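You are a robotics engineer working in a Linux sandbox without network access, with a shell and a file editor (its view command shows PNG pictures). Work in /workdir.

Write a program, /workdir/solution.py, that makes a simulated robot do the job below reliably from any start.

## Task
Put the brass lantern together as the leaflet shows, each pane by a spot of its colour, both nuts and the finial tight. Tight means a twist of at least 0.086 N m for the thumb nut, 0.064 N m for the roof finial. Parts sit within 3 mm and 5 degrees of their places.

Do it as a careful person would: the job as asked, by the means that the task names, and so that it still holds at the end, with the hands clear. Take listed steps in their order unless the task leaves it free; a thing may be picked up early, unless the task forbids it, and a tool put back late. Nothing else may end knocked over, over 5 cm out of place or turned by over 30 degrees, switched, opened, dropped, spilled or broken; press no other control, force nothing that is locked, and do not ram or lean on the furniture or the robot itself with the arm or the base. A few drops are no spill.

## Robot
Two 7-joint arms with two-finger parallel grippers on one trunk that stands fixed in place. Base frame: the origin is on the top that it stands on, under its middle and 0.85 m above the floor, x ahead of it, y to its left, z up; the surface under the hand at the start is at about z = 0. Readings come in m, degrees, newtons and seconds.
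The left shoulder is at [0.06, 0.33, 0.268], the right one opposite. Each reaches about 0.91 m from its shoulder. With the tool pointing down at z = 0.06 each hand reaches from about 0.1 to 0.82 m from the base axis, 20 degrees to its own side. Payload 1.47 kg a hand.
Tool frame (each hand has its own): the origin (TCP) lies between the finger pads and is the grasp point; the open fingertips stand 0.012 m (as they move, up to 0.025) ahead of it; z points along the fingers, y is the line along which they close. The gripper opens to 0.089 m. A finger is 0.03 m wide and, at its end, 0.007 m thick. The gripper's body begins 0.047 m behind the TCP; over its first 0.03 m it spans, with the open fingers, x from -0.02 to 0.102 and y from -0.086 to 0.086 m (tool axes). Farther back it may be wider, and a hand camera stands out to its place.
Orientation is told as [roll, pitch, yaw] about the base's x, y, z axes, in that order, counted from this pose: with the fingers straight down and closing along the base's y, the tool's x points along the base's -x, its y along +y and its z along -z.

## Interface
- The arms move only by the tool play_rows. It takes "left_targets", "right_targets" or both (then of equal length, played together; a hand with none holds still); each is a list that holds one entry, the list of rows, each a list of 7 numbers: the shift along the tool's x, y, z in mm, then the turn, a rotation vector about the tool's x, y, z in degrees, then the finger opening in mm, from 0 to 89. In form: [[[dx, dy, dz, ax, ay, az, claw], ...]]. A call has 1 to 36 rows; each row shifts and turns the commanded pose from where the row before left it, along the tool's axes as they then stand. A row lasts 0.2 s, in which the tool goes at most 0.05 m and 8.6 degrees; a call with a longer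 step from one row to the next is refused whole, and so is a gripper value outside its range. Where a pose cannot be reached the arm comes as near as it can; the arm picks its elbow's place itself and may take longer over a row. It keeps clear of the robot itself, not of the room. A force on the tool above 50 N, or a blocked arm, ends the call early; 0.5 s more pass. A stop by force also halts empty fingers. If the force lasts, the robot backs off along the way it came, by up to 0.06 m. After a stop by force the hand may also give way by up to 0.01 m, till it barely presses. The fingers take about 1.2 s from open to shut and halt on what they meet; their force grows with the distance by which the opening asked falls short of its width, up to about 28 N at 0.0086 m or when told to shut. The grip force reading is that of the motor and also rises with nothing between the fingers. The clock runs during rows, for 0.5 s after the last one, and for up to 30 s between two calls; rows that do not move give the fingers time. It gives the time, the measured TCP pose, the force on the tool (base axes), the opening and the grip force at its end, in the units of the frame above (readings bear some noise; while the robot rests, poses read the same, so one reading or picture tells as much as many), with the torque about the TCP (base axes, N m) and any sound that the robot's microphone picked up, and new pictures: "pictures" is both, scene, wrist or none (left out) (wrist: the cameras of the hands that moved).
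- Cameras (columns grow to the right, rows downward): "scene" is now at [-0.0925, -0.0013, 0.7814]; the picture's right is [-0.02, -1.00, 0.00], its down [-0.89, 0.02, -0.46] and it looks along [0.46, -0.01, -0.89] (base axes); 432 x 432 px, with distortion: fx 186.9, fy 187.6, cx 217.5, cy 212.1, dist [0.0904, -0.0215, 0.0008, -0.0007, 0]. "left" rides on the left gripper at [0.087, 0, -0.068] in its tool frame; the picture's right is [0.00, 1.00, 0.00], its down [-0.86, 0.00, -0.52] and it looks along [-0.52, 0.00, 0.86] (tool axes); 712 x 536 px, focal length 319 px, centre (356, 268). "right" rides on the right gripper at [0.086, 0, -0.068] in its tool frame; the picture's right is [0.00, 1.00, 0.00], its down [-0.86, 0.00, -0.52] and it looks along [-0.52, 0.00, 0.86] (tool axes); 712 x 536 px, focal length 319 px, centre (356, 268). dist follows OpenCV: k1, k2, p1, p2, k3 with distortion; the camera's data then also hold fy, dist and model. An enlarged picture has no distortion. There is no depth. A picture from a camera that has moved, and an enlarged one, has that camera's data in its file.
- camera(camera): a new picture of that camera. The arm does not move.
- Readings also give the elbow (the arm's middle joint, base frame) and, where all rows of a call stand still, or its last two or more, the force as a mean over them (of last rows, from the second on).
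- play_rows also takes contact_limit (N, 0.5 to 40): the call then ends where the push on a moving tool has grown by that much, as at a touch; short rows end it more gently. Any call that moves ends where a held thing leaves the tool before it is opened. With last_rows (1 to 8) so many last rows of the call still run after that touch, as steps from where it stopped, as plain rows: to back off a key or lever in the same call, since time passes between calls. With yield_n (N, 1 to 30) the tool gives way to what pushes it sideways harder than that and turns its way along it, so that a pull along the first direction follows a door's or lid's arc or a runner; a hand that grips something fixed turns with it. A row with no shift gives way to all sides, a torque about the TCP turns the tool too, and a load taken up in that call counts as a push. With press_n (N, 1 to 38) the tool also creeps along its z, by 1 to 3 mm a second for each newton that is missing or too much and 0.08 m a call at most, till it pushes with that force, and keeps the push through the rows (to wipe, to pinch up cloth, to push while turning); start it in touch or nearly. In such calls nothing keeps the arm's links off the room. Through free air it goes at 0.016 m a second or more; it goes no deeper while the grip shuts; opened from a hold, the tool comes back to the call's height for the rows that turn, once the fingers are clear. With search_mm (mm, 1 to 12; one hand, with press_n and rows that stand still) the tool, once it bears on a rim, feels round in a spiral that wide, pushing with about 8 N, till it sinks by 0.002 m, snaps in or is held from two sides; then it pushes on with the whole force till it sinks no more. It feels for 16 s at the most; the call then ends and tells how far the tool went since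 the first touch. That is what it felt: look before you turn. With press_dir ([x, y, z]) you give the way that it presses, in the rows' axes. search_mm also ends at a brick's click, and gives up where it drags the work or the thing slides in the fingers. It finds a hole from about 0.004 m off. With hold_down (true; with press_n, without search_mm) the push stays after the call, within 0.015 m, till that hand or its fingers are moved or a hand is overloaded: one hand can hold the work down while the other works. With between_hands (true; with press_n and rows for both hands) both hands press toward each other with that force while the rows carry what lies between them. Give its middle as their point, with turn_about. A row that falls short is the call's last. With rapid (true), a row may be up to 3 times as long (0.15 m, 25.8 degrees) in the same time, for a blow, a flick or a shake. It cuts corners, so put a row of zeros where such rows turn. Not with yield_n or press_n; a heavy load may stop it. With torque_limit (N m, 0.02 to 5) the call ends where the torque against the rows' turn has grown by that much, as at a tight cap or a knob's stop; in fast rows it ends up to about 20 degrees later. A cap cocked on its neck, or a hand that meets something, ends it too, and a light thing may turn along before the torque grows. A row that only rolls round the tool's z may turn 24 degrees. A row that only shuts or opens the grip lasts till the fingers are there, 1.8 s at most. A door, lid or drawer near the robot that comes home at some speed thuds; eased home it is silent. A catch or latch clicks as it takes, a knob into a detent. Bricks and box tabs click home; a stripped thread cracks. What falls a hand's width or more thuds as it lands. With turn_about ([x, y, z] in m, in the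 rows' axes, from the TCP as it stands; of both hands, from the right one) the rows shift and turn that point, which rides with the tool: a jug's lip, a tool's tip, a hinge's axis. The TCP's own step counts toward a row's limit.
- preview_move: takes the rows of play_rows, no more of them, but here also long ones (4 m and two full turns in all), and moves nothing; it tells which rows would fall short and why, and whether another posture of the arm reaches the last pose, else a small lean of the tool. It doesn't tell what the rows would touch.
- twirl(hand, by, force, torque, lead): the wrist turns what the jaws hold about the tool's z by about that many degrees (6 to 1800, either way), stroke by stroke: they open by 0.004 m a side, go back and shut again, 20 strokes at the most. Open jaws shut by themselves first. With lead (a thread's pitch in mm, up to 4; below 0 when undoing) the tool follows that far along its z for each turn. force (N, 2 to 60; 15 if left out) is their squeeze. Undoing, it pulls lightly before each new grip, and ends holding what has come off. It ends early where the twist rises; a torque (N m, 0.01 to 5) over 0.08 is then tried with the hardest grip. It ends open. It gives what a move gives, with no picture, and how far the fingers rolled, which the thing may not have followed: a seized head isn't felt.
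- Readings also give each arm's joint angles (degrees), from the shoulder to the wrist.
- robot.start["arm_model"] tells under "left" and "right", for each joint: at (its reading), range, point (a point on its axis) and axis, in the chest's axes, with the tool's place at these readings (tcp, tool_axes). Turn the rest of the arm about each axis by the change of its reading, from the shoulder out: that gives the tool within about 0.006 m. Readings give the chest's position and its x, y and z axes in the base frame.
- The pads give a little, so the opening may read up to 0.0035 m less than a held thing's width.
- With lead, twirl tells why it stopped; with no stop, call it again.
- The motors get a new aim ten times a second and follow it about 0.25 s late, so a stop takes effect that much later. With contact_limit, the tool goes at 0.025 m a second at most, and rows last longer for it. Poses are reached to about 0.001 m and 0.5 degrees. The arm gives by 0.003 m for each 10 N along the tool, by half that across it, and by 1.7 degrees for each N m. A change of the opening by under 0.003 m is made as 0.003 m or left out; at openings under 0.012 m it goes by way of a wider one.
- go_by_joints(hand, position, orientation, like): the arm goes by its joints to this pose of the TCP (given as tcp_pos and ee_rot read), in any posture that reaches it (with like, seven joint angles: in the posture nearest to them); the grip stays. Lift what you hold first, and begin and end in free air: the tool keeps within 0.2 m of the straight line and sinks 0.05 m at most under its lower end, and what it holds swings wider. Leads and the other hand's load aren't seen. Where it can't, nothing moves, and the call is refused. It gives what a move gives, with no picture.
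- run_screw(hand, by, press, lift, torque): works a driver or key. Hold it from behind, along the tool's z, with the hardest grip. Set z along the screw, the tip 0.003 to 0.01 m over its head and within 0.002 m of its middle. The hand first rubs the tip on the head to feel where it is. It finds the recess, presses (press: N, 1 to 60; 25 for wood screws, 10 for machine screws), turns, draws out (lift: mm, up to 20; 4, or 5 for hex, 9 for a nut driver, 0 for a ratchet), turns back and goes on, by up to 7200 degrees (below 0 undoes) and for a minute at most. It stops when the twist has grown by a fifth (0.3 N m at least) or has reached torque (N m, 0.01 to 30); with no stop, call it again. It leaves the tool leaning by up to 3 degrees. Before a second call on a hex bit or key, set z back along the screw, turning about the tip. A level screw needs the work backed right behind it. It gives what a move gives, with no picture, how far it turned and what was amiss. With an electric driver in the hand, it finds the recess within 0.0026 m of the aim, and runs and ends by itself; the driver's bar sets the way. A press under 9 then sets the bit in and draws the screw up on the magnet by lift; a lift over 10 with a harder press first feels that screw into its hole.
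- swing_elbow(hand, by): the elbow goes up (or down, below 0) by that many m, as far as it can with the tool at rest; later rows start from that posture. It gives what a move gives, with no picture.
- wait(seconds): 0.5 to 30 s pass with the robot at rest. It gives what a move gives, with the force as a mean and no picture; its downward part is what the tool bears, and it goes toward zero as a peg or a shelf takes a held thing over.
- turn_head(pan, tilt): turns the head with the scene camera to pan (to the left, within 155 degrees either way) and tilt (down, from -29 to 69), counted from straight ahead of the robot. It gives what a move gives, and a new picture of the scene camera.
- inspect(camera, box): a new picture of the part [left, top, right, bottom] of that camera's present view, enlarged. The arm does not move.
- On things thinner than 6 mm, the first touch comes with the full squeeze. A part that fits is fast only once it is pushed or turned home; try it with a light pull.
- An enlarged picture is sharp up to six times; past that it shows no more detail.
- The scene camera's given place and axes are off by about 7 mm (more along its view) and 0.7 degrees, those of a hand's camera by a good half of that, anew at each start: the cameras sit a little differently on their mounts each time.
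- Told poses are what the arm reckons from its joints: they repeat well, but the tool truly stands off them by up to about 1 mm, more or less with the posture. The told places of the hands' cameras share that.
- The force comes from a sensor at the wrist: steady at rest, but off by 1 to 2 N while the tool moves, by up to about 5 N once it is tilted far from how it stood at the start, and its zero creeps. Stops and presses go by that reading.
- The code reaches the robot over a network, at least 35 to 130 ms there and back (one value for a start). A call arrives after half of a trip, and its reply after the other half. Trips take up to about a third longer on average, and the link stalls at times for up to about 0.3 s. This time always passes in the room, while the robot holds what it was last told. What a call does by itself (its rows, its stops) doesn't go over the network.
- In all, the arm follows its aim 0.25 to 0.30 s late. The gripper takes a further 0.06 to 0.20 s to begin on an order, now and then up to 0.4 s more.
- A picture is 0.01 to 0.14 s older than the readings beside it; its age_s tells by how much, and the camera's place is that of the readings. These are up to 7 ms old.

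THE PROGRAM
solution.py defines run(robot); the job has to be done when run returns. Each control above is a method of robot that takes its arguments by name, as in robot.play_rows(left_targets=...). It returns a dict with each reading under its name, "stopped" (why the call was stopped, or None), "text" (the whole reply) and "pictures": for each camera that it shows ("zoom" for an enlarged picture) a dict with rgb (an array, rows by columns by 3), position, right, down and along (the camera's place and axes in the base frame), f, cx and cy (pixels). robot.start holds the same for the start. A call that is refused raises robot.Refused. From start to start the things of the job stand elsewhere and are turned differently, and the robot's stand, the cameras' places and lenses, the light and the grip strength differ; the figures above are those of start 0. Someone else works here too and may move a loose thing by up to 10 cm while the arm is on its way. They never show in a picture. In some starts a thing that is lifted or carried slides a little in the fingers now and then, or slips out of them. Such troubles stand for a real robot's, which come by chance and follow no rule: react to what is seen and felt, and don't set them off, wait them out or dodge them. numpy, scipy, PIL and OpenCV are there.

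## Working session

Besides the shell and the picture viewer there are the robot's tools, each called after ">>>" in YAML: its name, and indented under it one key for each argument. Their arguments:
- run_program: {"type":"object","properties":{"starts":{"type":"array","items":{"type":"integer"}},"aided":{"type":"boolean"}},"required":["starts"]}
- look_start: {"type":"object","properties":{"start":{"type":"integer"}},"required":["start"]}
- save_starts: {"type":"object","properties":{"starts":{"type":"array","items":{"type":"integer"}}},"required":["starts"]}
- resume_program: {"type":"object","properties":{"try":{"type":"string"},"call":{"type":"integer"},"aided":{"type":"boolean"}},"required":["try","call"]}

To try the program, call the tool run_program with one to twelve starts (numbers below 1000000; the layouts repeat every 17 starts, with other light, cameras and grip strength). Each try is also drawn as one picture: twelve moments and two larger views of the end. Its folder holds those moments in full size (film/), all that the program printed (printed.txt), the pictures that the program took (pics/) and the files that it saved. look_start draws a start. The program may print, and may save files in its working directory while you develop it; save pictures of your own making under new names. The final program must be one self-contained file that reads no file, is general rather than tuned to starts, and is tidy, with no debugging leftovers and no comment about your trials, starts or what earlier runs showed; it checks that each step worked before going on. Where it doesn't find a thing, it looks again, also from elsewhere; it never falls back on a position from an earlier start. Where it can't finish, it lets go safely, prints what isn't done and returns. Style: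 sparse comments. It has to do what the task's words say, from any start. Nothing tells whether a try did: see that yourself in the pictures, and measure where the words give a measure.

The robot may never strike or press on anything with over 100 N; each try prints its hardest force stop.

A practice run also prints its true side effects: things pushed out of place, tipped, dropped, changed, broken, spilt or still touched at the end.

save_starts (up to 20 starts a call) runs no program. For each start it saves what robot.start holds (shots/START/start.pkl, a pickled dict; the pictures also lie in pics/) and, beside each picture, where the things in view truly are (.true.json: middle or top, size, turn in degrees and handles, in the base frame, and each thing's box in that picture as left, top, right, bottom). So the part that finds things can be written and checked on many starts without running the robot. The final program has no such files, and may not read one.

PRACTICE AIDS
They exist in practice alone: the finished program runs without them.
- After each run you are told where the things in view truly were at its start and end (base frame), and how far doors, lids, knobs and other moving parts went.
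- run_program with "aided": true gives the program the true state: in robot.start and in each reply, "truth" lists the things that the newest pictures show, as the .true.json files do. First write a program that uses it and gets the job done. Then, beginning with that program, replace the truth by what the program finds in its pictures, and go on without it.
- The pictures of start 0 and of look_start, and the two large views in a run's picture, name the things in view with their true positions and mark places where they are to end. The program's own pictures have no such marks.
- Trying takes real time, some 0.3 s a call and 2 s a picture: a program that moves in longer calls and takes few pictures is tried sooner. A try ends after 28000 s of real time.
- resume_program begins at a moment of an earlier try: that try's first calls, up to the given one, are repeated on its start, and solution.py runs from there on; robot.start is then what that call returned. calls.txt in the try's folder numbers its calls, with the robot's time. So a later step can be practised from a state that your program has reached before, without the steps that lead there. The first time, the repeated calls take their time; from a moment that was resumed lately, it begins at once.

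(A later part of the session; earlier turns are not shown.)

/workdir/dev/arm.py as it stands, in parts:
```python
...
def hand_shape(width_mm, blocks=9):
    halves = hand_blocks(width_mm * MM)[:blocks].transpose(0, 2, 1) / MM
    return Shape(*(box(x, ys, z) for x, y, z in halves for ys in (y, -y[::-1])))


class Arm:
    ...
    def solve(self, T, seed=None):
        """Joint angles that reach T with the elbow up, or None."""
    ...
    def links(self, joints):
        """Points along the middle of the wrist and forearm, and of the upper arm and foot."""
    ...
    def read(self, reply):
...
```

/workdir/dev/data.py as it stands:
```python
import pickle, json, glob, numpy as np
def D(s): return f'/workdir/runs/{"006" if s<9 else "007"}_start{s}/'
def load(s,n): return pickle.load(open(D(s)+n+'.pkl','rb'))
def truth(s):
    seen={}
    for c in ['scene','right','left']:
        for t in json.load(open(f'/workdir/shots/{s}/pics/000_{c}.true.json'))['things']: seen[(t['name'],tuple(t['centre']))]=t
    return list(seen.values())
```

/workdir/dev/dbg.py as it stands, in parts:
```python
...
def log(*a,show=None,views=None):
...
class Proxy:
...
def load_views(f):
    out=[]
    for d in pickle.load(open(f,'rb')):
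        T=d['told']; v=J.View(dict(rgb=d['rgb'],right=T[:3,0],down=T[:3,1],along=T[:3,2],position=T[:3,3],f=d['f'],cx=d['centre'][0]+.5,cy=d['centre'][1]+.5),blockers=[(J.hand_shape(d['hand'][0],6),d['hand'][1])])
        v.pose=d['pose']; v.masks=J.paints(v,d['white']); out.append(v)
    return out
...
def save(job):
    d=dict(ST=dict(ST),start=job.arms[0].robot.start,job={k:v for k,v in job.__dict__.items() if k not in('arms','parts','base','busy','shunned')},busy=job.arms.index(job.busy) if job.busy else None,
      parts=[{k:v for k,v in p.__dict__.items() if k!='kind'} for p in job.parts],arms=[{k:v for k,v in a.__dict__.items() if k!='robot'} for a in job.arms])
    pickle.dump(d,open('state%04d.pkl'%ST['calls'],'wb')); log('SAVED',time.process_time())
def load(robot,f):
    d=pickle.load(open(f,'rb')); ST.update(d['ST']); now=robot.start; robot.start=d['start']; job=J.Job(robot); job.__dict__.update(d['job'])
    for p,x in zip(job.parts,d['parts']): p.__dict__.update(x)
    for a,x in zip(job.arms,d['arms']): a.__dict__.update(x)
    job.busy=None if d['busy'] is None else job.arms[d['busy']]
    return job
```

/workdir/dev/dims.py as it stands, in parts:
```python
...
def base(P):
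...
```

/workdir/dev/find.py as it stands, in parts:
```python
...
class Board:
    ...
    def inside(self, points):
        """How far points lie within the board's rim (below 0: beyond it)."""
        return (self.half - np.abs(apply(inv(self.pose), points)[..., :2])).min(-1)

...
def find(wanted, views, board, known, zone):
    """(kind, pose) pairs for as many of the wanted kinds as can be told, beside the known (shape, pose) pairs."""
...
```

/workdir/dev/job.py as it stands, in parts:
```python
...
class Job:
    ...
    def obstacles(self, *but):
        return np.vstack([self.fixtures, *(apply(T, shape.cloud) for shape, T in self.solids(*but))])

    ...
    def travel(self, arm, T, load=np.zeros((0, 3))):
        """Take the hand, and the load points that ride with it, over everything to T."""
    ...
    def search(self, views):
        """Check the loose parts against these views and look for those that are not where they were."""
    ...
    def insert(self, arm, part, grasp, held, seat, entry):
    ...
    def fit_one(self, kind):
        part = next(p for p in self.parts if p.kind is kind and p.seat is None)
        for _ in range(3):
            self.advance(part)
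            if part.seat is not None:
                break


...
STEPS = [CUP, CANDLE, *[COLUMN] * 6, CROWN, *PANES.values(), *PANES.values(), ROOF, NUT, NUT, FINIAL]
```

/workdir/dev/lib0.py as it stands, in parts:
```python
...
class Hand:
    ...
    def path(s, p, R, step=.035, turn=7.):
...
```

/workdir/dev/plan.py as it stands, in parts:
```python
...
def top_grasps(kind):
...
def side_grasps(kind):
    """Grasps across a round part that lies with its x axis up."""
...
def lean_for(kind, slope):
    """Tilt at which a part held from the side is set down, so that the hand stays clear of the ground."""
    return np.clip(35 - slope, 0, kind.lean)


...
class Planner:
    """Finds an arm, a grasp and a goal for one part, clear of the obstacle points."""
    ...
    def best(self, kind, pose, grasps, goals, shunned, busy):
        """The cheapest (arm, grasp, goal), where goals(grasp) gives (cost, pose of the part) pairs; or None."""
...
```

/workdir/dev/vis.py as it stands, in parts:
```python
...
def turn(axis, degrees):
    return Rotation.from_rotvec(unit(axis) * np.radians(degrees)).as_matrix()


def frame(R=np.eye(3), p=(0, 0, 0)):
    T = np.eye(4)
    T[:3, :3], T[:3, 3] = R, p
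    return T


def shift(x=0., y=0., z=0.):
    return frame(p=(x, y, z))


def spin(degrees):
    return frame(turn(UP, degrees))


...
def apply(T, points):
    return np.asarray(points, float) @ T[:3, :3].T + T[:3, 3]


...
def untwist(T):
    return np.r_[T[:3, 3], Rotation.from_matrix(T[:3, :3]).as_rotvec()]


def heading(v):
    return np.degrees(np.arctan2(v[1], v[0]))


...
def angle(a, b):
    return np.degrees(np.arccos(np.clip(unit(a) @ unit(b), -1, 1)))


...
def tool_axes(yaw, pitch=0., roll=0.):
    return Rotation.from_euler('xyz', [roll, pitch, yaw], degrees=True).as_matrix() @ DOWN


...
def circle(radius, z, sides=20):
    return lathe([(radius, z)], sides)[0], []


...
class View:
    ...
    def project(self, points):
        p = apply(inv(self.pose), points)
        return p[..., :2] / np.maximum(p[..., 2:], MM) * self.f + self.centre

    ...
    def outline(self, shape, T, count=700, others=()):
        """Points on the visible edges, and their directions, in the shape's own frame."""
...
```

View /workdir/start0/pics/000_scene.png

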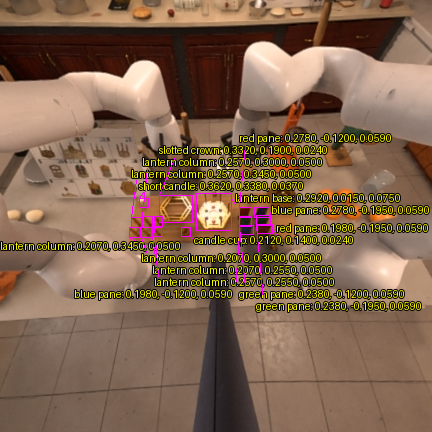

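```bash
cd /workdir; ls runs/011_start0 | head -30; ls runs/013_start1; cat > dev/t_plan.py <<'EOF'
from dbg import *
from job import *
class Fake:
    Refused=Exception; start=None
import glob
files=sys.argv[1:]
for f in files:
    job=load(Fake(),f); print('==',f, [p.kind.name for p in job.parts if p.pose is None])
    for kind in STEPS:
        parts=[p for p in job.parts if p.kind is kind and p.seat is None and p.pose is not None]
        if not parts: continue
        t=time.process_time(); done=False
        for part in parts:
            planner = Planner(job.arms, job.board, job.obstacles(part), kind.tip)
            seats = [(T @ spin(a), entry) for T, entry in job.seats(kind) for a in range(0, 360, kind.symmetry or 10)]
            goals = [(0, job.base.pose @ T) for T, _ in seats]
            if part.pose[2,2]>.7:
                c=planner.best(kind,part.pose,top_grasps(kind),lambda g:goals,[],None)
                if c:
                    arm,g,goal=c; T=part.pose@g.pose
                    print(kind.name,part.pose[:2,3].round(3),arm.name,'tilt',round(angle(T[:3,2],-UP)),'yaw',round(heading(-T[:3,0])),round(heading(-(goal@g.pose)[:3,0])),'open',g.opening-g.width,'%.1fs'%(time.process_time()-t))
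                    part.seat=inv(job.base.pose)@goal; part.pose=goal; done=True; break
                print('  no plan',kind.name,part.pose[:2,3].round(3))
            else:
                spots = planner.spots(part.pose[:3, 3], .035)
                def standing(grasp):
                    R = turn(grasp.pose[:3, 1], -lean_for(kind, grasp.slope))
                    return [(cost, shift(*(point - [0, 0, (kind.shape.points @ R[2]).min()])) @ spin(a) @ frame(R)) for cost, point in spots for a in range(0, 360, 20)]
                c=planner.best(kind,part.pose,[g for g in side_grasps(kind) if g.slope is not None and g.slope + kind.lean > 30],standing,[],None)
                print(kind.name,'LYING',part.pose[:2,3].round(3),'axis',round(heading(part.pose[:3,2])),c and (c[0].name,c[1].slope,c[2][:2,3].round(3),(c[2]@c[1].pose)[:3,2].round(2)),'%.1fs'%(time.process_time()-t))
                part.seat=job.seats(kind)[0][0]; part.pose=job.base.pose@part.seat; done=True; break
        if not done:
            part.seat=job.seats(kind)[0][0]; part.pose=job.base.pose@part.seat
EOF
cd dev; python t_plan.py ../runs/011_start0/state0108.pkl ../runs/013_start{1,6}/state*.pkl
```

```text
calls.txt
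film
film.png
o001.jpg
o002.jpg
o003.jpg
o004.jpg
o005.jpg
o006.jpg
o007.jpg
o008.jpg
pics
printed.txt
solution.py
state0108.pkl
state0134.pkl
state0160.pkl
calls.txt
film
film.png
pics
printed.txt
solution.py
state0112.pkl
views0112.pkl
== ../runs/011_start0/state0108.pkl ['green pane']
cup [0.212 0.139] right tilt 2 yaw -163 -160 open 0.013999999999999999 4.1s
candle [0.361 0.338] left tilt 1 yaw 116 90 open 0.013999999999999999 5.2s
column [0.206 0.3  ] right tilt 1 yaw -110 -150 open 0.013999999999999999 4.1s
column [0.206 0.345] right tilt 15 yaw 156 160 open 0.013999999999999999 4.8s
column [0.253 0.348] left tilt 17 yaw -145 110 open 0.013999999999999999 6.8s
column [0.256 0.255] right tilt 0 yaw -98 -100 open 0.013999999999999999 3.5s
column [0.256 0.3  ] left tilt 26 yaw 169 140 open 0.013999999999999999 4.4s
column [0.206 0.255] right tilt 0 yaw -114 -110 open 0.013999999999999999 2.3s
crown [0.331 0.19 ] left tilt 3 yaw 90 150 open 0.014000000000000002 0.5s
red pane [ 0.196 -0.197] left tilt 2 yaw 91 90 open 0.014000000000000002 0.4s
green pane [ 0.235 -0.125] right tilt 5 yaw -89 -30 open 0.014000000000000002 0.1s
blue pane [ 0.194 -0.123] left tilt 4 yaw 91 30 open 0.014000000000000002 0.1s
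red pane [ 0.272 -0.126] right tilt 5 yaw -85 -90 open 0.014000000000000002 0.0s
blue pane [ 0.272 -0.194] right tilt 5 yaw -85 -150 open 0.014000000000000002 0.0s
roof [ 0.377 -0.317] right tilt 8 yaw -87 -10 open 0.013999999999999999 0.6s
nut LYING [0.412 0.011] axis -169 None 0.6s
nut LYING [ 0.353 -0.157] axis 13 ('right', 15, array([ 0.362, -0.152]), array([ 0.15,  0.83, -0.54])) 1.8s
finial LYING [ 0.128 -0.225] axis -40 None 0.2s
== ../runs/013_start1/state0112.pkl ['green pane']
cup [0.205 0.038] right tilt 3 yaw -122 -125 open 0.013999999999999999 2.2s
candle [0.26  0.322] right tilt 1 yaw -53 -15 open 0.013999999999999999 2.8s
column [0.203 0.199] right tilt 0 yaw -130 -125 open 0.013999999999999999 2.9s
column [0.253 0.198] right tilt 0 yaw -114 -115 open 0.013999999999999999 2.8s
column [0.253 0.243] right tilt 0 yaw 160 155 open 0.013999999999999999 2.9s
column [0.203 0.244] right tilt 0 yaw -95 -35 open 0.013999999999999999 2.6s
column [0.201 0.153] right tilt 1 yaw 153 155 open 0.013999999999999999 3.6s
column [0.25  0.154] right tilt 14 yaw -4 5 open 0.013999999999999999 3.5s
crown [0.326 0.088] left tilt 0 yaw 29 45 open 0.014000000000000002 0.2s
red pane [ 0.265 -0.224] right tilt 2 yaw -90 -15 open 0.014000000000000002 0.1s
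green pane [ 0.225 -0.221] left tilt 2 yaw 89 45 open 0.014000000000000002 0.1s
blue pane [ 0.186 -0.22 ] left tilt 1 yaw 89 105 open 0.014000000000000002 0.1s
  no plan red pane [ 0.182 -0.295]
blue pane [ 0.265 -0.296] right tilt 2 yaw -91 -75 open 0.014000000000000002 0.1s
roof [ 0.388 -0.409] right tilt 7 yaw 92 -145 open 0.013999999999999999 0.6s
nut LYING [ 0.389 -0.252] axis 95 None 0.0s
nut LYING [ 0.29  -0.272] axis -60 None 0.0s
finial LYING [ 0.127 -0.416] axis -120 None 0.0s
== ../runs/013_start6/state0113.pkl []
cup [ 0.406 -0.049] right tilt 1 yaw 116 160 open 0.013999999999999999 2.0s
candle LYING [0.202 0.399] axis 90 ('left', 35, array([0.333, 0.338]), array([-0.14, -0.81, -0.57])) 1.0s
column [0.256 0.301] right tilt 0 yaw 125 160 open 0.013999999999999999 4.7s
column [0.256 0.347] left tilt 15 yaw -177 110 open 0.013999999999999999 4.9s
column [0.257 0.256] right tilt 0 yaw -149 -150 open 0.013999999999999999 3.3s
column [0.206 0.301] right tilt 0 yaw -100 -100 open 0.013999999999999999 2.6s
column [0.207 0.256] right tilt 0 yaw 131 130 open 0.013999999999999999 3.1s
column [0.206 0.346] left tilt 25 yaw -174 140 open 0.013999999999999999 3.2s
crown [0.333 0.191] right tilt 1 yaw -90 -90 open 0.014000000000000002 0.1s
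red pane [ 0.196 -0.194] left tilt 4 yaw 90 90 open 0.014000000000000002 0.1s
green pane [ 0.237 -0.196] left tilt 3 yaw 90 150 open 0.014000000000000002 0.1s
blue pane [ 0.277 -0.194] right tilt 2 yaw -91 -150 open 0.014000000000000002 0.1s
red pane [ 0.278 -0.118] right tilt 2 yaw -91 -90 open 0.014000000000000002 0.0s
green pane [ 0.238 -0.122] right tilt 2 yaw -90 -30 open 0.014000000000000002 0.1s
blue pane [ 0.198 -0.121] left tilt 2 yaw 90 30 open 0.014000000000000002 0.0s
roof [ 0.392 -0.317] right tilt 8 yaw -90 -10 open 0.013999999999999999 0.6s
nut LYING [ 0.484 -0.221] axis -136 ('right', 15, array([ 0.353, -0.262]), array([-0.15, -0.83, -0.54])) 1.1s
nut LYING [ 0.349 -0.164] axis -176 ('left', 15, array([ 0.363, -0.132]), array([ 0.42,  0.73, -0.54])) 2.3s
finial LYING [ 0.123 -0.218] axis -46 None 0.0s
```

```bash
cd /workdir; cat > solution.py <<'EOF'
import sys; sys.path.insert(0,'/workdir/dev')
from dbg import *
def run(robot):
    job=load(Proxy(robot),'/workdir/runs/011_start0/state0160.pkl')
    try:
        for k in J.STEPS[2:9]:
            job.fit_one(k); save(job)
    except Exception: print(traceback.format_exc())
EOF
tail -3 runs/011_start0/calls.txt; sed -n 158,162p runs/011_start0/calls.txt
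cat > dev/t_pane.py <<'EOF'
from dbg import *
from job import *
import data
class Fake:
    Refused=Exception; start=None
import glob
s=sys.argv[1]
job=load(Fake(),glob.glob(f'../runs/013_start{s}/state*.pkl')[0]); views=load_views(glob.glob(f'../runs/013_start{s}/views*.pkl')[0])
find.log.clear()
zone = job.board.inside(np.dstack([GRID, GRID[..., 0]])) > -.15
known=[(p.kind.shape,p.pose) for p in job.parts if p.pose is not None and p.kind not in PANES.values()]
r=find([*PANES.values()]*2,views,job.board,known,zone)
for l in find.log: print(l)
ims=[]
for v in views[2:]:
    im=v.rgb.copy()
    for k,T in r:
        p,_=v.outline(k.shape,T,300)
        for x,y in v.project(apply(T,p)): cv2.circle(im,(int(x),int(y)),0,(0,255,255),-1)
    m=np.dstack([v.masks[c]*255 for c in COLOURS]).astype(np.uint8); m[v.masks['ground']]=90
    ims.append(np.vstack([im,m]))
cv2.imwrite('../pics/a.png',np.hstack(ims)[...,::-1])
EOF
cd dev; python t_pane.py 1
```

```text
158 183.9 s play_rows
159 185.5 s play_rows
160 185.6 s inspect
158 183.9 s play_rows
159 185.5 s play_rows
160 185.6 s inspect
('red pane', array([ 0.2668, -0.2238,  0.0613]), np.float64(0.6256906977402497), np.float64(0.7916569744901915))
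('red pane', array([ 0.1836, -0.2948,  0.0584]), np.float64(0.607162492797951), np.float64(0.8129242249831302))
('blue pane', array([ 0.1869, -0.2203,  0.0565]), np.float64(0.5639538247302591), np.float64(0.790059244013017))
('blue pane', array([ 0.266 , -0.2962,  0.0633]), np.float64(0.6783386823899005), np.float64(0.6458635703918723))
('green pane', array([ 0.2268, -0.2211,  0.0601]), np.float64(0.5478120806437706), np.float64(0.6298957535779492))
('green pane', array([ 0.266 , -0.2961,  0.0629]), np.float64(0.6769675106080056), np.float64(0.0))
('green pane', array([ 0.2241, -0.2959,  0.0557]), np.float64(0.36529835179910725), np.float64(0.5555555555555556))
```

>>> resume_program:
  try: "011_start0"
  call: 160

```text
start 0: the program ran to its end; ended at 221 s after 21 calls; force stops 0; side effects: lantern column is still touched; picture: runs/014_start0/film.png
truly, at the start (base frame, m): lantern base middle [0.292, 0.015, 0.075], turned -90.0 degrees; candle cup middle [0.212, 0.14, 0.024], turned -90.0 degrees; short candle middle [0.362, 0.338, 0.037], turned 38.0 degrees; lantern column middle [0.207, 0.345, 0.05], turned -90.0 degrees; lantern column middle [0.207, 0.3, 0.05], turned -90.0 degrees; lantern column middle [0.207, 0.255, 0.05], turned -90.0 degrees; lantern column middle [0.257, 0.345, 0.05], turned -90.0 degrees; lantern column middle [0.257, 0.3, 0.05], turned -90.0 degrees; lantern column middle [0.257, 0.255, 0.05], turned -90.0 degrees; slotted crown middle [0.332, 0.19, 0.024], turned -90.0 degrees; red pane middle [0.198, -0.195, 0.059], turned -90.0 degrees; green pane middle [0.238, -0.12, 0.059], turned -90.0 degrees; blue pane middle [0.278, -0.195, 0.059], turned -90.0 degrees; red pane middle [0.278, -0.12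, 0.059], turned -90.0 degrees; green pane middle [0.238, -0.195, 0.059], turned -90.0 degrees; blue pane middle [0.198, -0.12, 0.059], turned -90.0 degrees
truly, at the end (base frame, m): lantern base middle [0.292, 0.015, 0.075], turned -90.0 degrees; candle cup middle [0.292, 0.014, 0.04], turned -93.0 degrees; short candle middle [0.292, 0.013, 0.057], turned 12.0 degrees; lantern column middle [0.207, 0.345, 0.05], turned -90.0 degrees; lantern column middle [0.207, 0.299, 0.18], turned -88.0 degrees; lantern column middle [0.207, 0.255, 0.05], turned -90.0 degrees; lantern column middle [0.257, 0.345, 0.05], turned -90.0 degrees; lantern column middle [0.257, 0.3, 0.05], turned -90.0 degrees; lantern column middle [0.257, 0.255, 0.05], turned -90.0 degrees; slotted crown middle [0.332, 0.19, 0.024], turned -90.0 degrees; red pane middle [0.198, -0.195, 0.059], turned -90.0 degrees; green pane middle [0.238, -0.12, 0.059], turned -90.0 degrees; blue pane middle [0.278, -0.195, 0.059], turned -90.0 degrees; red pane middle [0.278, -0.12, 0.059], turned -90.0 degrees; green pane middle [0.238, -0.195, 0.059], turned -90.0 degrees; blue pane middle [0.198, -0.12, 0.059], turned -90.0 degrees
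160/186 plan seat column right -109.9 -149.8 
176/212 sight column [0.2076 0.3006 0.0516] d [0.0012 0.0005 0.0019] tilt 0.409 0.7504 0.761 #9
179/218 grip column 0.0137 [0.3 0.0 0.3 0.1 0.0 -0.1] [0.3000 -0.3000 -0.1000] 
181/221 short {'stopped': None, 't': 220.7, 'right hand out of reach, approached as far as the arm can': 'row 5 (row 5: the arm would meet the other arm; short by 0.019 m and 0.0 degrees)', "right joints allow a turn about the tool's z of": [10.0, 0.0]} 
Traceback (most recent call last):
  File "solution.py", line 7, in run
    job.fit_one(k); save(job)
    ~~~~~~~~~~~^^^
  File "/workdir/dev/job.py", line 359, in fit_one
    self.advance(part)
    ~~~~~~~~~~~~^^^^^^
  File "/workdir/dev/job.py", line 341, in advance
    return self.insert(arm, part, grasp, self.pick(arm, part, grasp, views), seat, entry)
           ~~~~~~~~~~~^^^^^^^^^^^^^^^^^^^^^^^^^^^^^^^^^^^^^^^^^^^^^^^^^^^^^^^^^^^^^^^^^^^
  File "/workdir/dev/job.py", line 269, in insert
    self.carry(arm, part, held, shift(z=entry + .015) @ self.base.pose @ seat)
    ~~~~~~~~~~^^^^^^^^^^^^^^^^^^^^^^^^^^^^^^^^^^^^^^^^^^^^^^^^^^^^^^^^^^^^^^^^
  File "/workdir/dev/job.py", line 245, in carry
    self.travel(arm, goal @ inv(held), apply(held, part.kind.shape.points))
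    ~~~~~~~~~~~^^^^^^^^^^^^^^^^^^^^^^^^^^^^^^^^^^^^^^^^^^^^^^^^^^^^^^^^^^^^
  File "/workdir/dev/job.py", line 75, in travel
    arm.line(start)
    ~~~~~~~~^^^^^^^
  File "/workdir/dev/arm.py", line 129, in line
    raise Setback(reply['stopped'] or 'the arm fell short')
arm.Setback: the arm fell short
```

View /workdir/pics/a.png

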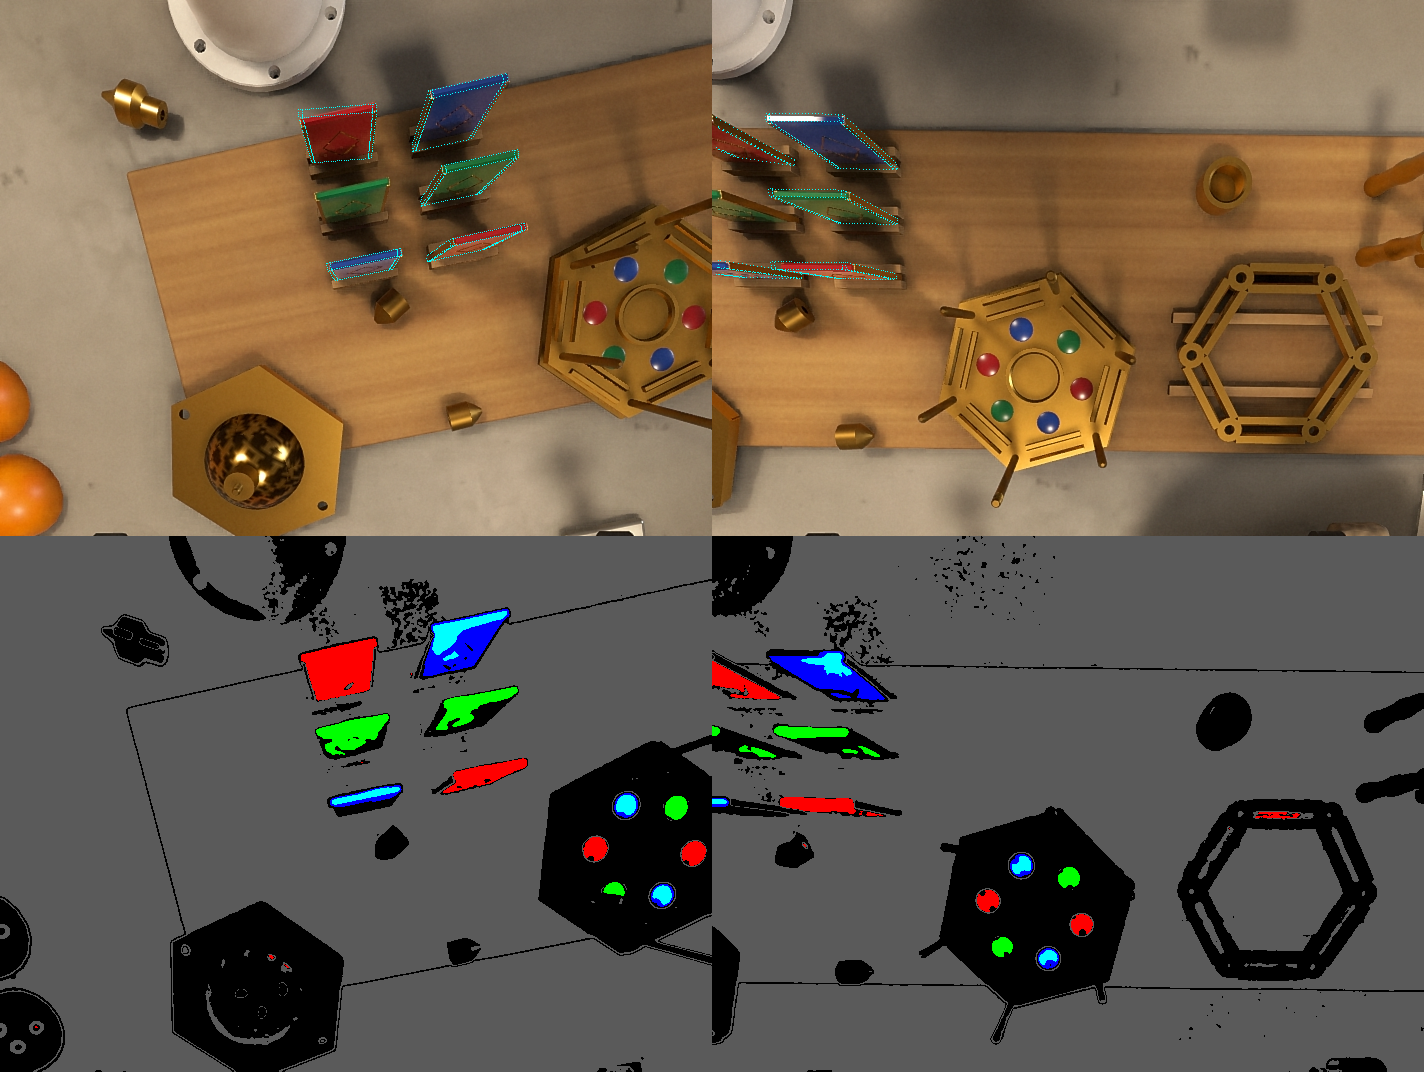

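```bash
cd /workdir
cat > solution.py <<'EOF'
import sys; sys.path.insert(0,'/workdir/dev')
from dbg import *
from job import *
def run(robot):
    job=load(Proxy(robot),'/workdir/runs/011_start0/state0160.pkl')
    L,R=job.arms
    for a in job.arms: a.read(robot.wait(seconds=.5))
    out=[]
    try:
        job.rest(job.busy)
        for rest in ((.28,.27,100),(.12,.42,130),(.40,.30,100)):
            T=frame(tool_axes(rest[2]),L.shoulder+[rest[0],rest[1],.12]); job.busy=None; job.travel(L,T); job.busy=None
            for yaw in (-110,160):
                for y in (.345,.28,.2):
                    for z in (.2,.26):
                        T=frame(tool_axes(yaw),(.30,y,z)); job.busy=None; job.travel(R,T)
                        step=untwist(inv(R.aim)@shift(-.01)@R.aim)
                        r=robot.preview_move(right_targets=[[[*(step[:3]/MM),0,0,0,80]]*20])
                        txt=str(r.get('right hand would fall short'))
                        import re
                        m=re.search(r'\d+',txt); k=int(m.group()) if m else 21
                        P=shift(-.01*k)@T; q=R.solve(P,R.joints)
                        d=cKDTree(L.links(L.joints)[1]).query(R.links(q)[0])[0]
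                        h=apply(P,hand_shape(80).cloud); dh=cKDTree(L.links(L.joints)[1]).query(h)[0].min()
                        df=cKDTree(L.links(L.joints)[0]).query(R.links(q)[0])[0].min()
                        print(rest,yaw,y,z,'x %.2f'%P[0,3],'d %.3f@%d hand %.3f fore %.3f'%(d.min(),d.argmin(),dh,df),txt[txt.find('the arm'):][:34])
                    
    except Exception: print(traceback.format_exc())
EOF
```

```text
(no output)
```

>>> resume_program:
  try: "011_start0"
  call: 160

```text
start 0: the program ran to its end; ended at 202 s after 15 calls; force stops 0; side effects: none; picture: runs/015_start0/film.png
truly, at the start (base frame, m): lantern base middle [0.292, 0.015, 0.075], turned -90.0 degrees; candle cup middle [0.212, 0.14, 0.024], turned -90.0 degrees; short candle middle [0.362, 0.338, 0.037], turned 38.0 degrees; lantern column middle [0.207, 0.345, 0.05], turned -90.0 degrees; lantern column middle [0.207, 0.3, 0.05], turned -90.0 degrees; lantern column middle [0.207, 0.255, 0.05], turned -90.0 degrees; lantern column middle [0.257, 0.345, 0.05], turned -90.0 degrees; lantern column middle [0.257, 0.3, 0.05], turned -90.0 degrees; lantern column middle [0.257, 0.255, 0.05], turned -90.0 degrees; slotted crown middle [0.332, 0.19, 0.024], turned -90.0 degrees; red pane middle [0.198, -0.195, 0.059], turned -90.0 degrees; green pane middle [0.238, -0.12, 0.059], turned -90.0 degrees; blue pane middle [0.278, -0.195, 0.059], turned -90.0 degrees; red pane middle [0.278, -0.12, 0.059], turned -90.0 degrees; green pane middle [0.238, -0.195, 0.059], turned -90.0 degrees; blue pane middle [0.198, -0.12, 0.059], turned -90.0 degrees
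truly, at the end (base frame, m): lantern base middle [0.292, 0.015, 0.075], turned -90.0 degrees; candle cup middle [0.292, 0.014, 0.04], turned -93.0 degrees; short candle middle [0.292, 0.013, 0.057], turned 12.0 degrees; lantern column middle [0.207, 0.345, 0.05], turned -90.0 degrees; lantern column middle [0.207, 0.3, 0.05], turned -90.0 degrees; lantern column middle [0.207, 0.255, 0.05], turned -90.0 degrees; lantern column middle [0.257, 0.345, 0.05], turned -90.0 degrees; lantern column middle [0.257, 0.3, 0.05], turned -90.0 degrees; lantern column middle [0.257, 0.255, 0.05], turned -90.0 degrees; slotted crown middle [0.332, 0.19, 0.024], turned -90.0 degrees; red pane middle [0.198, -0.195, 0.059], turned -90.0 degrees; green pane middle [0.238, -0.12, 0.059], turned -90.0 degrees; blue pane middle [0.278, -0.195, 0.059], turned -90.0 degrees; red pane middle [0.278, -0.12, 0.059], turned -90.0 degrees; green pane middle [0.238, -0.195, 0.059], turned -90.0 degrees; blue pane middle [0.198, -0.12, 0.059], turned -90.0 degrees
Traceback (most recent call last):
  File "solution.py", line 16, in run
    T=frame(tool_axes(yaw),(.30,y,z)); job.busy=None; job.travel(R,T)
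                                                      ~~~~~~~~~~^^^^^
  File "/workdir/dev/job.py", line 71, in travel
    raise Setback('out of reach')
arm.Setback: out of reach
```

```bash
cd /workdir; sed -i 's/for y in (.345,.28,.2):/for y in (.3,.24,.18):/; s/(.30,y,z)/(.255,y,z)/; s/for z in (.2,.26)/for z in (.2,.25)/' solution.py
python - <<'EOF'
s=open('/workdir/solution.py').read()
s=s.replace("job.busy=None; job.travel(R,T)\n","job.busy=None\n                        try: job.travel(R,T)\n                        except Setback as e: print('x',e); continue\n")
s=s.replace("print(rest,yaw","print(rest[2],yaw").replace("[:34])","[14:28])")
open('/workdir/solution.py','w').write(s)
EOF
```

```text
(no output)
```

>>> resume_program:
  try: "011_start0"
  call: 160

```text
start 0: the program ran to its end; ended at 386 s after 256 calls; force stops 0; side effects: none; picture: runs/016_start0/film.png
truly, at the start (base frame, m): lantern base middle [0.292, 0.015, 0.075], turned -90.0 degrees; candle cup middle [0.212, 0.14, 0.024], turned -90.0 degrees; short candle middle [0.362, 0.338, 0.037], turned 38.0 degrees; lantern column middle [0.207, 0.345, 0.05], turned -90.0 degrees; lantern column middle [0.207, 0.3, 0.05], turned -90.0 degrees; lantern column middle [0.207, 0.255, 0.05], turned -90.0 degrees; lantern column middle [0.257, 0.345, 0.05], turned -90.0 degrees; lantern column middle [0.257, 0.3, 0.05], turned -90.0 degrees; lantern column middle [0.257, 0.255, 0.05], turned -90.0 degrees; slotted crown middle [0.332, 0.19, 0.024], turned -90.0 degrees; red pane middle [0.198, -0.195, 0.059], turned -90.0 degrees; green pane middle [0.238, -0.12, 0.059], turned -90.0 degrees; blue pane middle [0.278, -0.195, 0.059], turned -90.0 degrees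; red pane middle [0.278, -0.12, 0.059], turned -90.0 degrees; green pane middle [0.238, -0.195, 0.059], turned -90.0 degrees; blue pane middle [0.198, -0.12, 0.059], turned -90.0 degrees
truly, at the end (base frame, m): lantern base middle [0.292, 0.015, 0.075], turned -90.0 degrees; candle cup middle [0.292, 0.014, 0.04], turned -93.0 degrees; short candle middle [0.292, 0.013, 0.057], turned 12.0 degrees; lantern column middle [0.207, 0.345, 0.05], turned -90.0 degrees; lantern column middle [0.207, 0.3, 0.05], turned -90.0 degrees; lantern column middle [0.207, 0.255, 0.05], turned -90.0 degrees; lantern column middle [0.257, 0.345, 0.05], turned -90.0 degrees; lantern column middle [0.257, 0.3, 0.05], turned -90.0 degrees; lantern column middle [0.257, 0.255, 0.05], turned -90.0 degrees; slotted crown middle [0.332, 0.19, 0.024], turned -90.0 degrees; red pane middle [0.198, -0.195, 0.059], turned -90.0 degrees; green pane middle [0.238, -0.12, 0.059], turned -90.0 degrees; blue pane middle [0.278, -0.195, 0.059], turned -90.0 degrees; red pane middle [0.278, -0.12, 0.059], turned -90.0 degrees; green pane middle [0.238, -0.195, 0.059], turned -90.0 degrees; blue pane middle [0.198, -0.12, 0.059], turned -90.0 degrees
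100 -110 0.3 0.2 x 0.23 d 0.171@0 hand 0.083 fore 0.224 meet the other
100 -110 0.3 0.25 x 0.21 d 0.154@0 hand 0.067 fore 0.187 meet the other
100 -110 0.24 0.2 x 0.24 d 0.208@1 hand 0.122 fore 0.263 meet the other
100 -110 0.24 0.25 x 0.24 d 0.201@0 hand 0.115 fore 0.238 meet the other
100 -110 0.18 0.2 x 0.21 d 0.209@1 hand 0.130 fore 0.279 meet the other
100 -110 0.18 0.25 x 0.21 d 0.217@0 hand 0.135 fore 0.264 meet the other
100 160 0.3 0.2 x 0.21 d 0.151@1 hand 0.088 fore 0.211 meet the other
100 160 0.3 0.25 x 0.20 d 0.144@0 hand 0.082 fore 0.180 meet the other
100 160 0.24 0.2 x 0.21 d 0.181@1 hand 0.118 fore 0.245 meet the other
100 160 0.24 0.25 x 0.21 d 0.174@0 hand 0.112 fore 0.220 meet the other
100 160 0.18 0.2 x 0.18 d 0.195@1 hand 0.134 fore 0.270 meet the other
100 160 0.18 0.25 x 0.18 d 0.196@0 hand 0.134 fore 0.248 meet the other
x it found no way there; nothing moved
x it found no way there; nothing moved
x it found no way there; nothing moved
x it found no way there; nothing moved
130 -110 0.18 0.2 x 0.17 d 0.185@1 hand 0.112 fore 0.280 meet the other
130 -110 0.18 0.25 x 0.17 d 0.187@0 hand 0.114 fore 0.253 meet the other
130 160 0.3 0.2 x 0.24 d 0.187@9 hand 0.125 fore 0.233 meet the other
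130 160 0.3 0.25 x 0.24 d 0.188@0 hand 0.125 fore 0.212 meet the other
130 160 0.24 0.2 x 0.24 d 0.198@2 hand 0.136 fore 0.262 meet the other
130 160 0.24 0.25 x 0.23 d 0.190@0 hand 0.128 fore 0.237 meet the other
130 160 0.18 0.2 x 0.15 d 0.174@2 hand 0.111 fore 0.274 meet the other
130 160 0.18 0.25 x 0.15 d 0.181@0 hand 0.119 fore 0.249 meet the other
100 -110 0.3 0.2 x 0.23 d 0.152@9 hand 0.080 fore 0.208 meet the other
100 -110 0.3 0.25 x 0.24 d 0.155@9 hand 0.081 fore 0.188 meet the other
x it found no way there; nothing moved
x it found no way there; nothing moved
100 -110 0.18 0.2 x 0.15 d 0.180@1 hand 0.110 fore 0.287 meet the other
100 -110 0.18 0.25 x 0.15 d 0.182@0 hand 0.109 fore 0.258 meet the other
100 160 0.3 0.2 x 0.23 d 0.152@9 hand 0.096 fore 0.208 meet the other
100 160 0.3 0.25 x 0.24 d 0.155@9 hand 0.098 fore 0.188 meet the other
100 160 0.24 0.2 x 0.23 d 0.181@7 hand 0.119 fore 0.253 meet the other
100 160 0.24 0.25 x 0.23 d 0.178@6 hand 0.116 fore 0.228 meet the other
100 160 0.18 0.2 x 0.15 d 0.180@1 hand 0.117 fore 0.287 meet the other
100 160 0.18 0.25 x 0.15 d 0.182@0 hand 0.118 fore 0.257 meet the other
```

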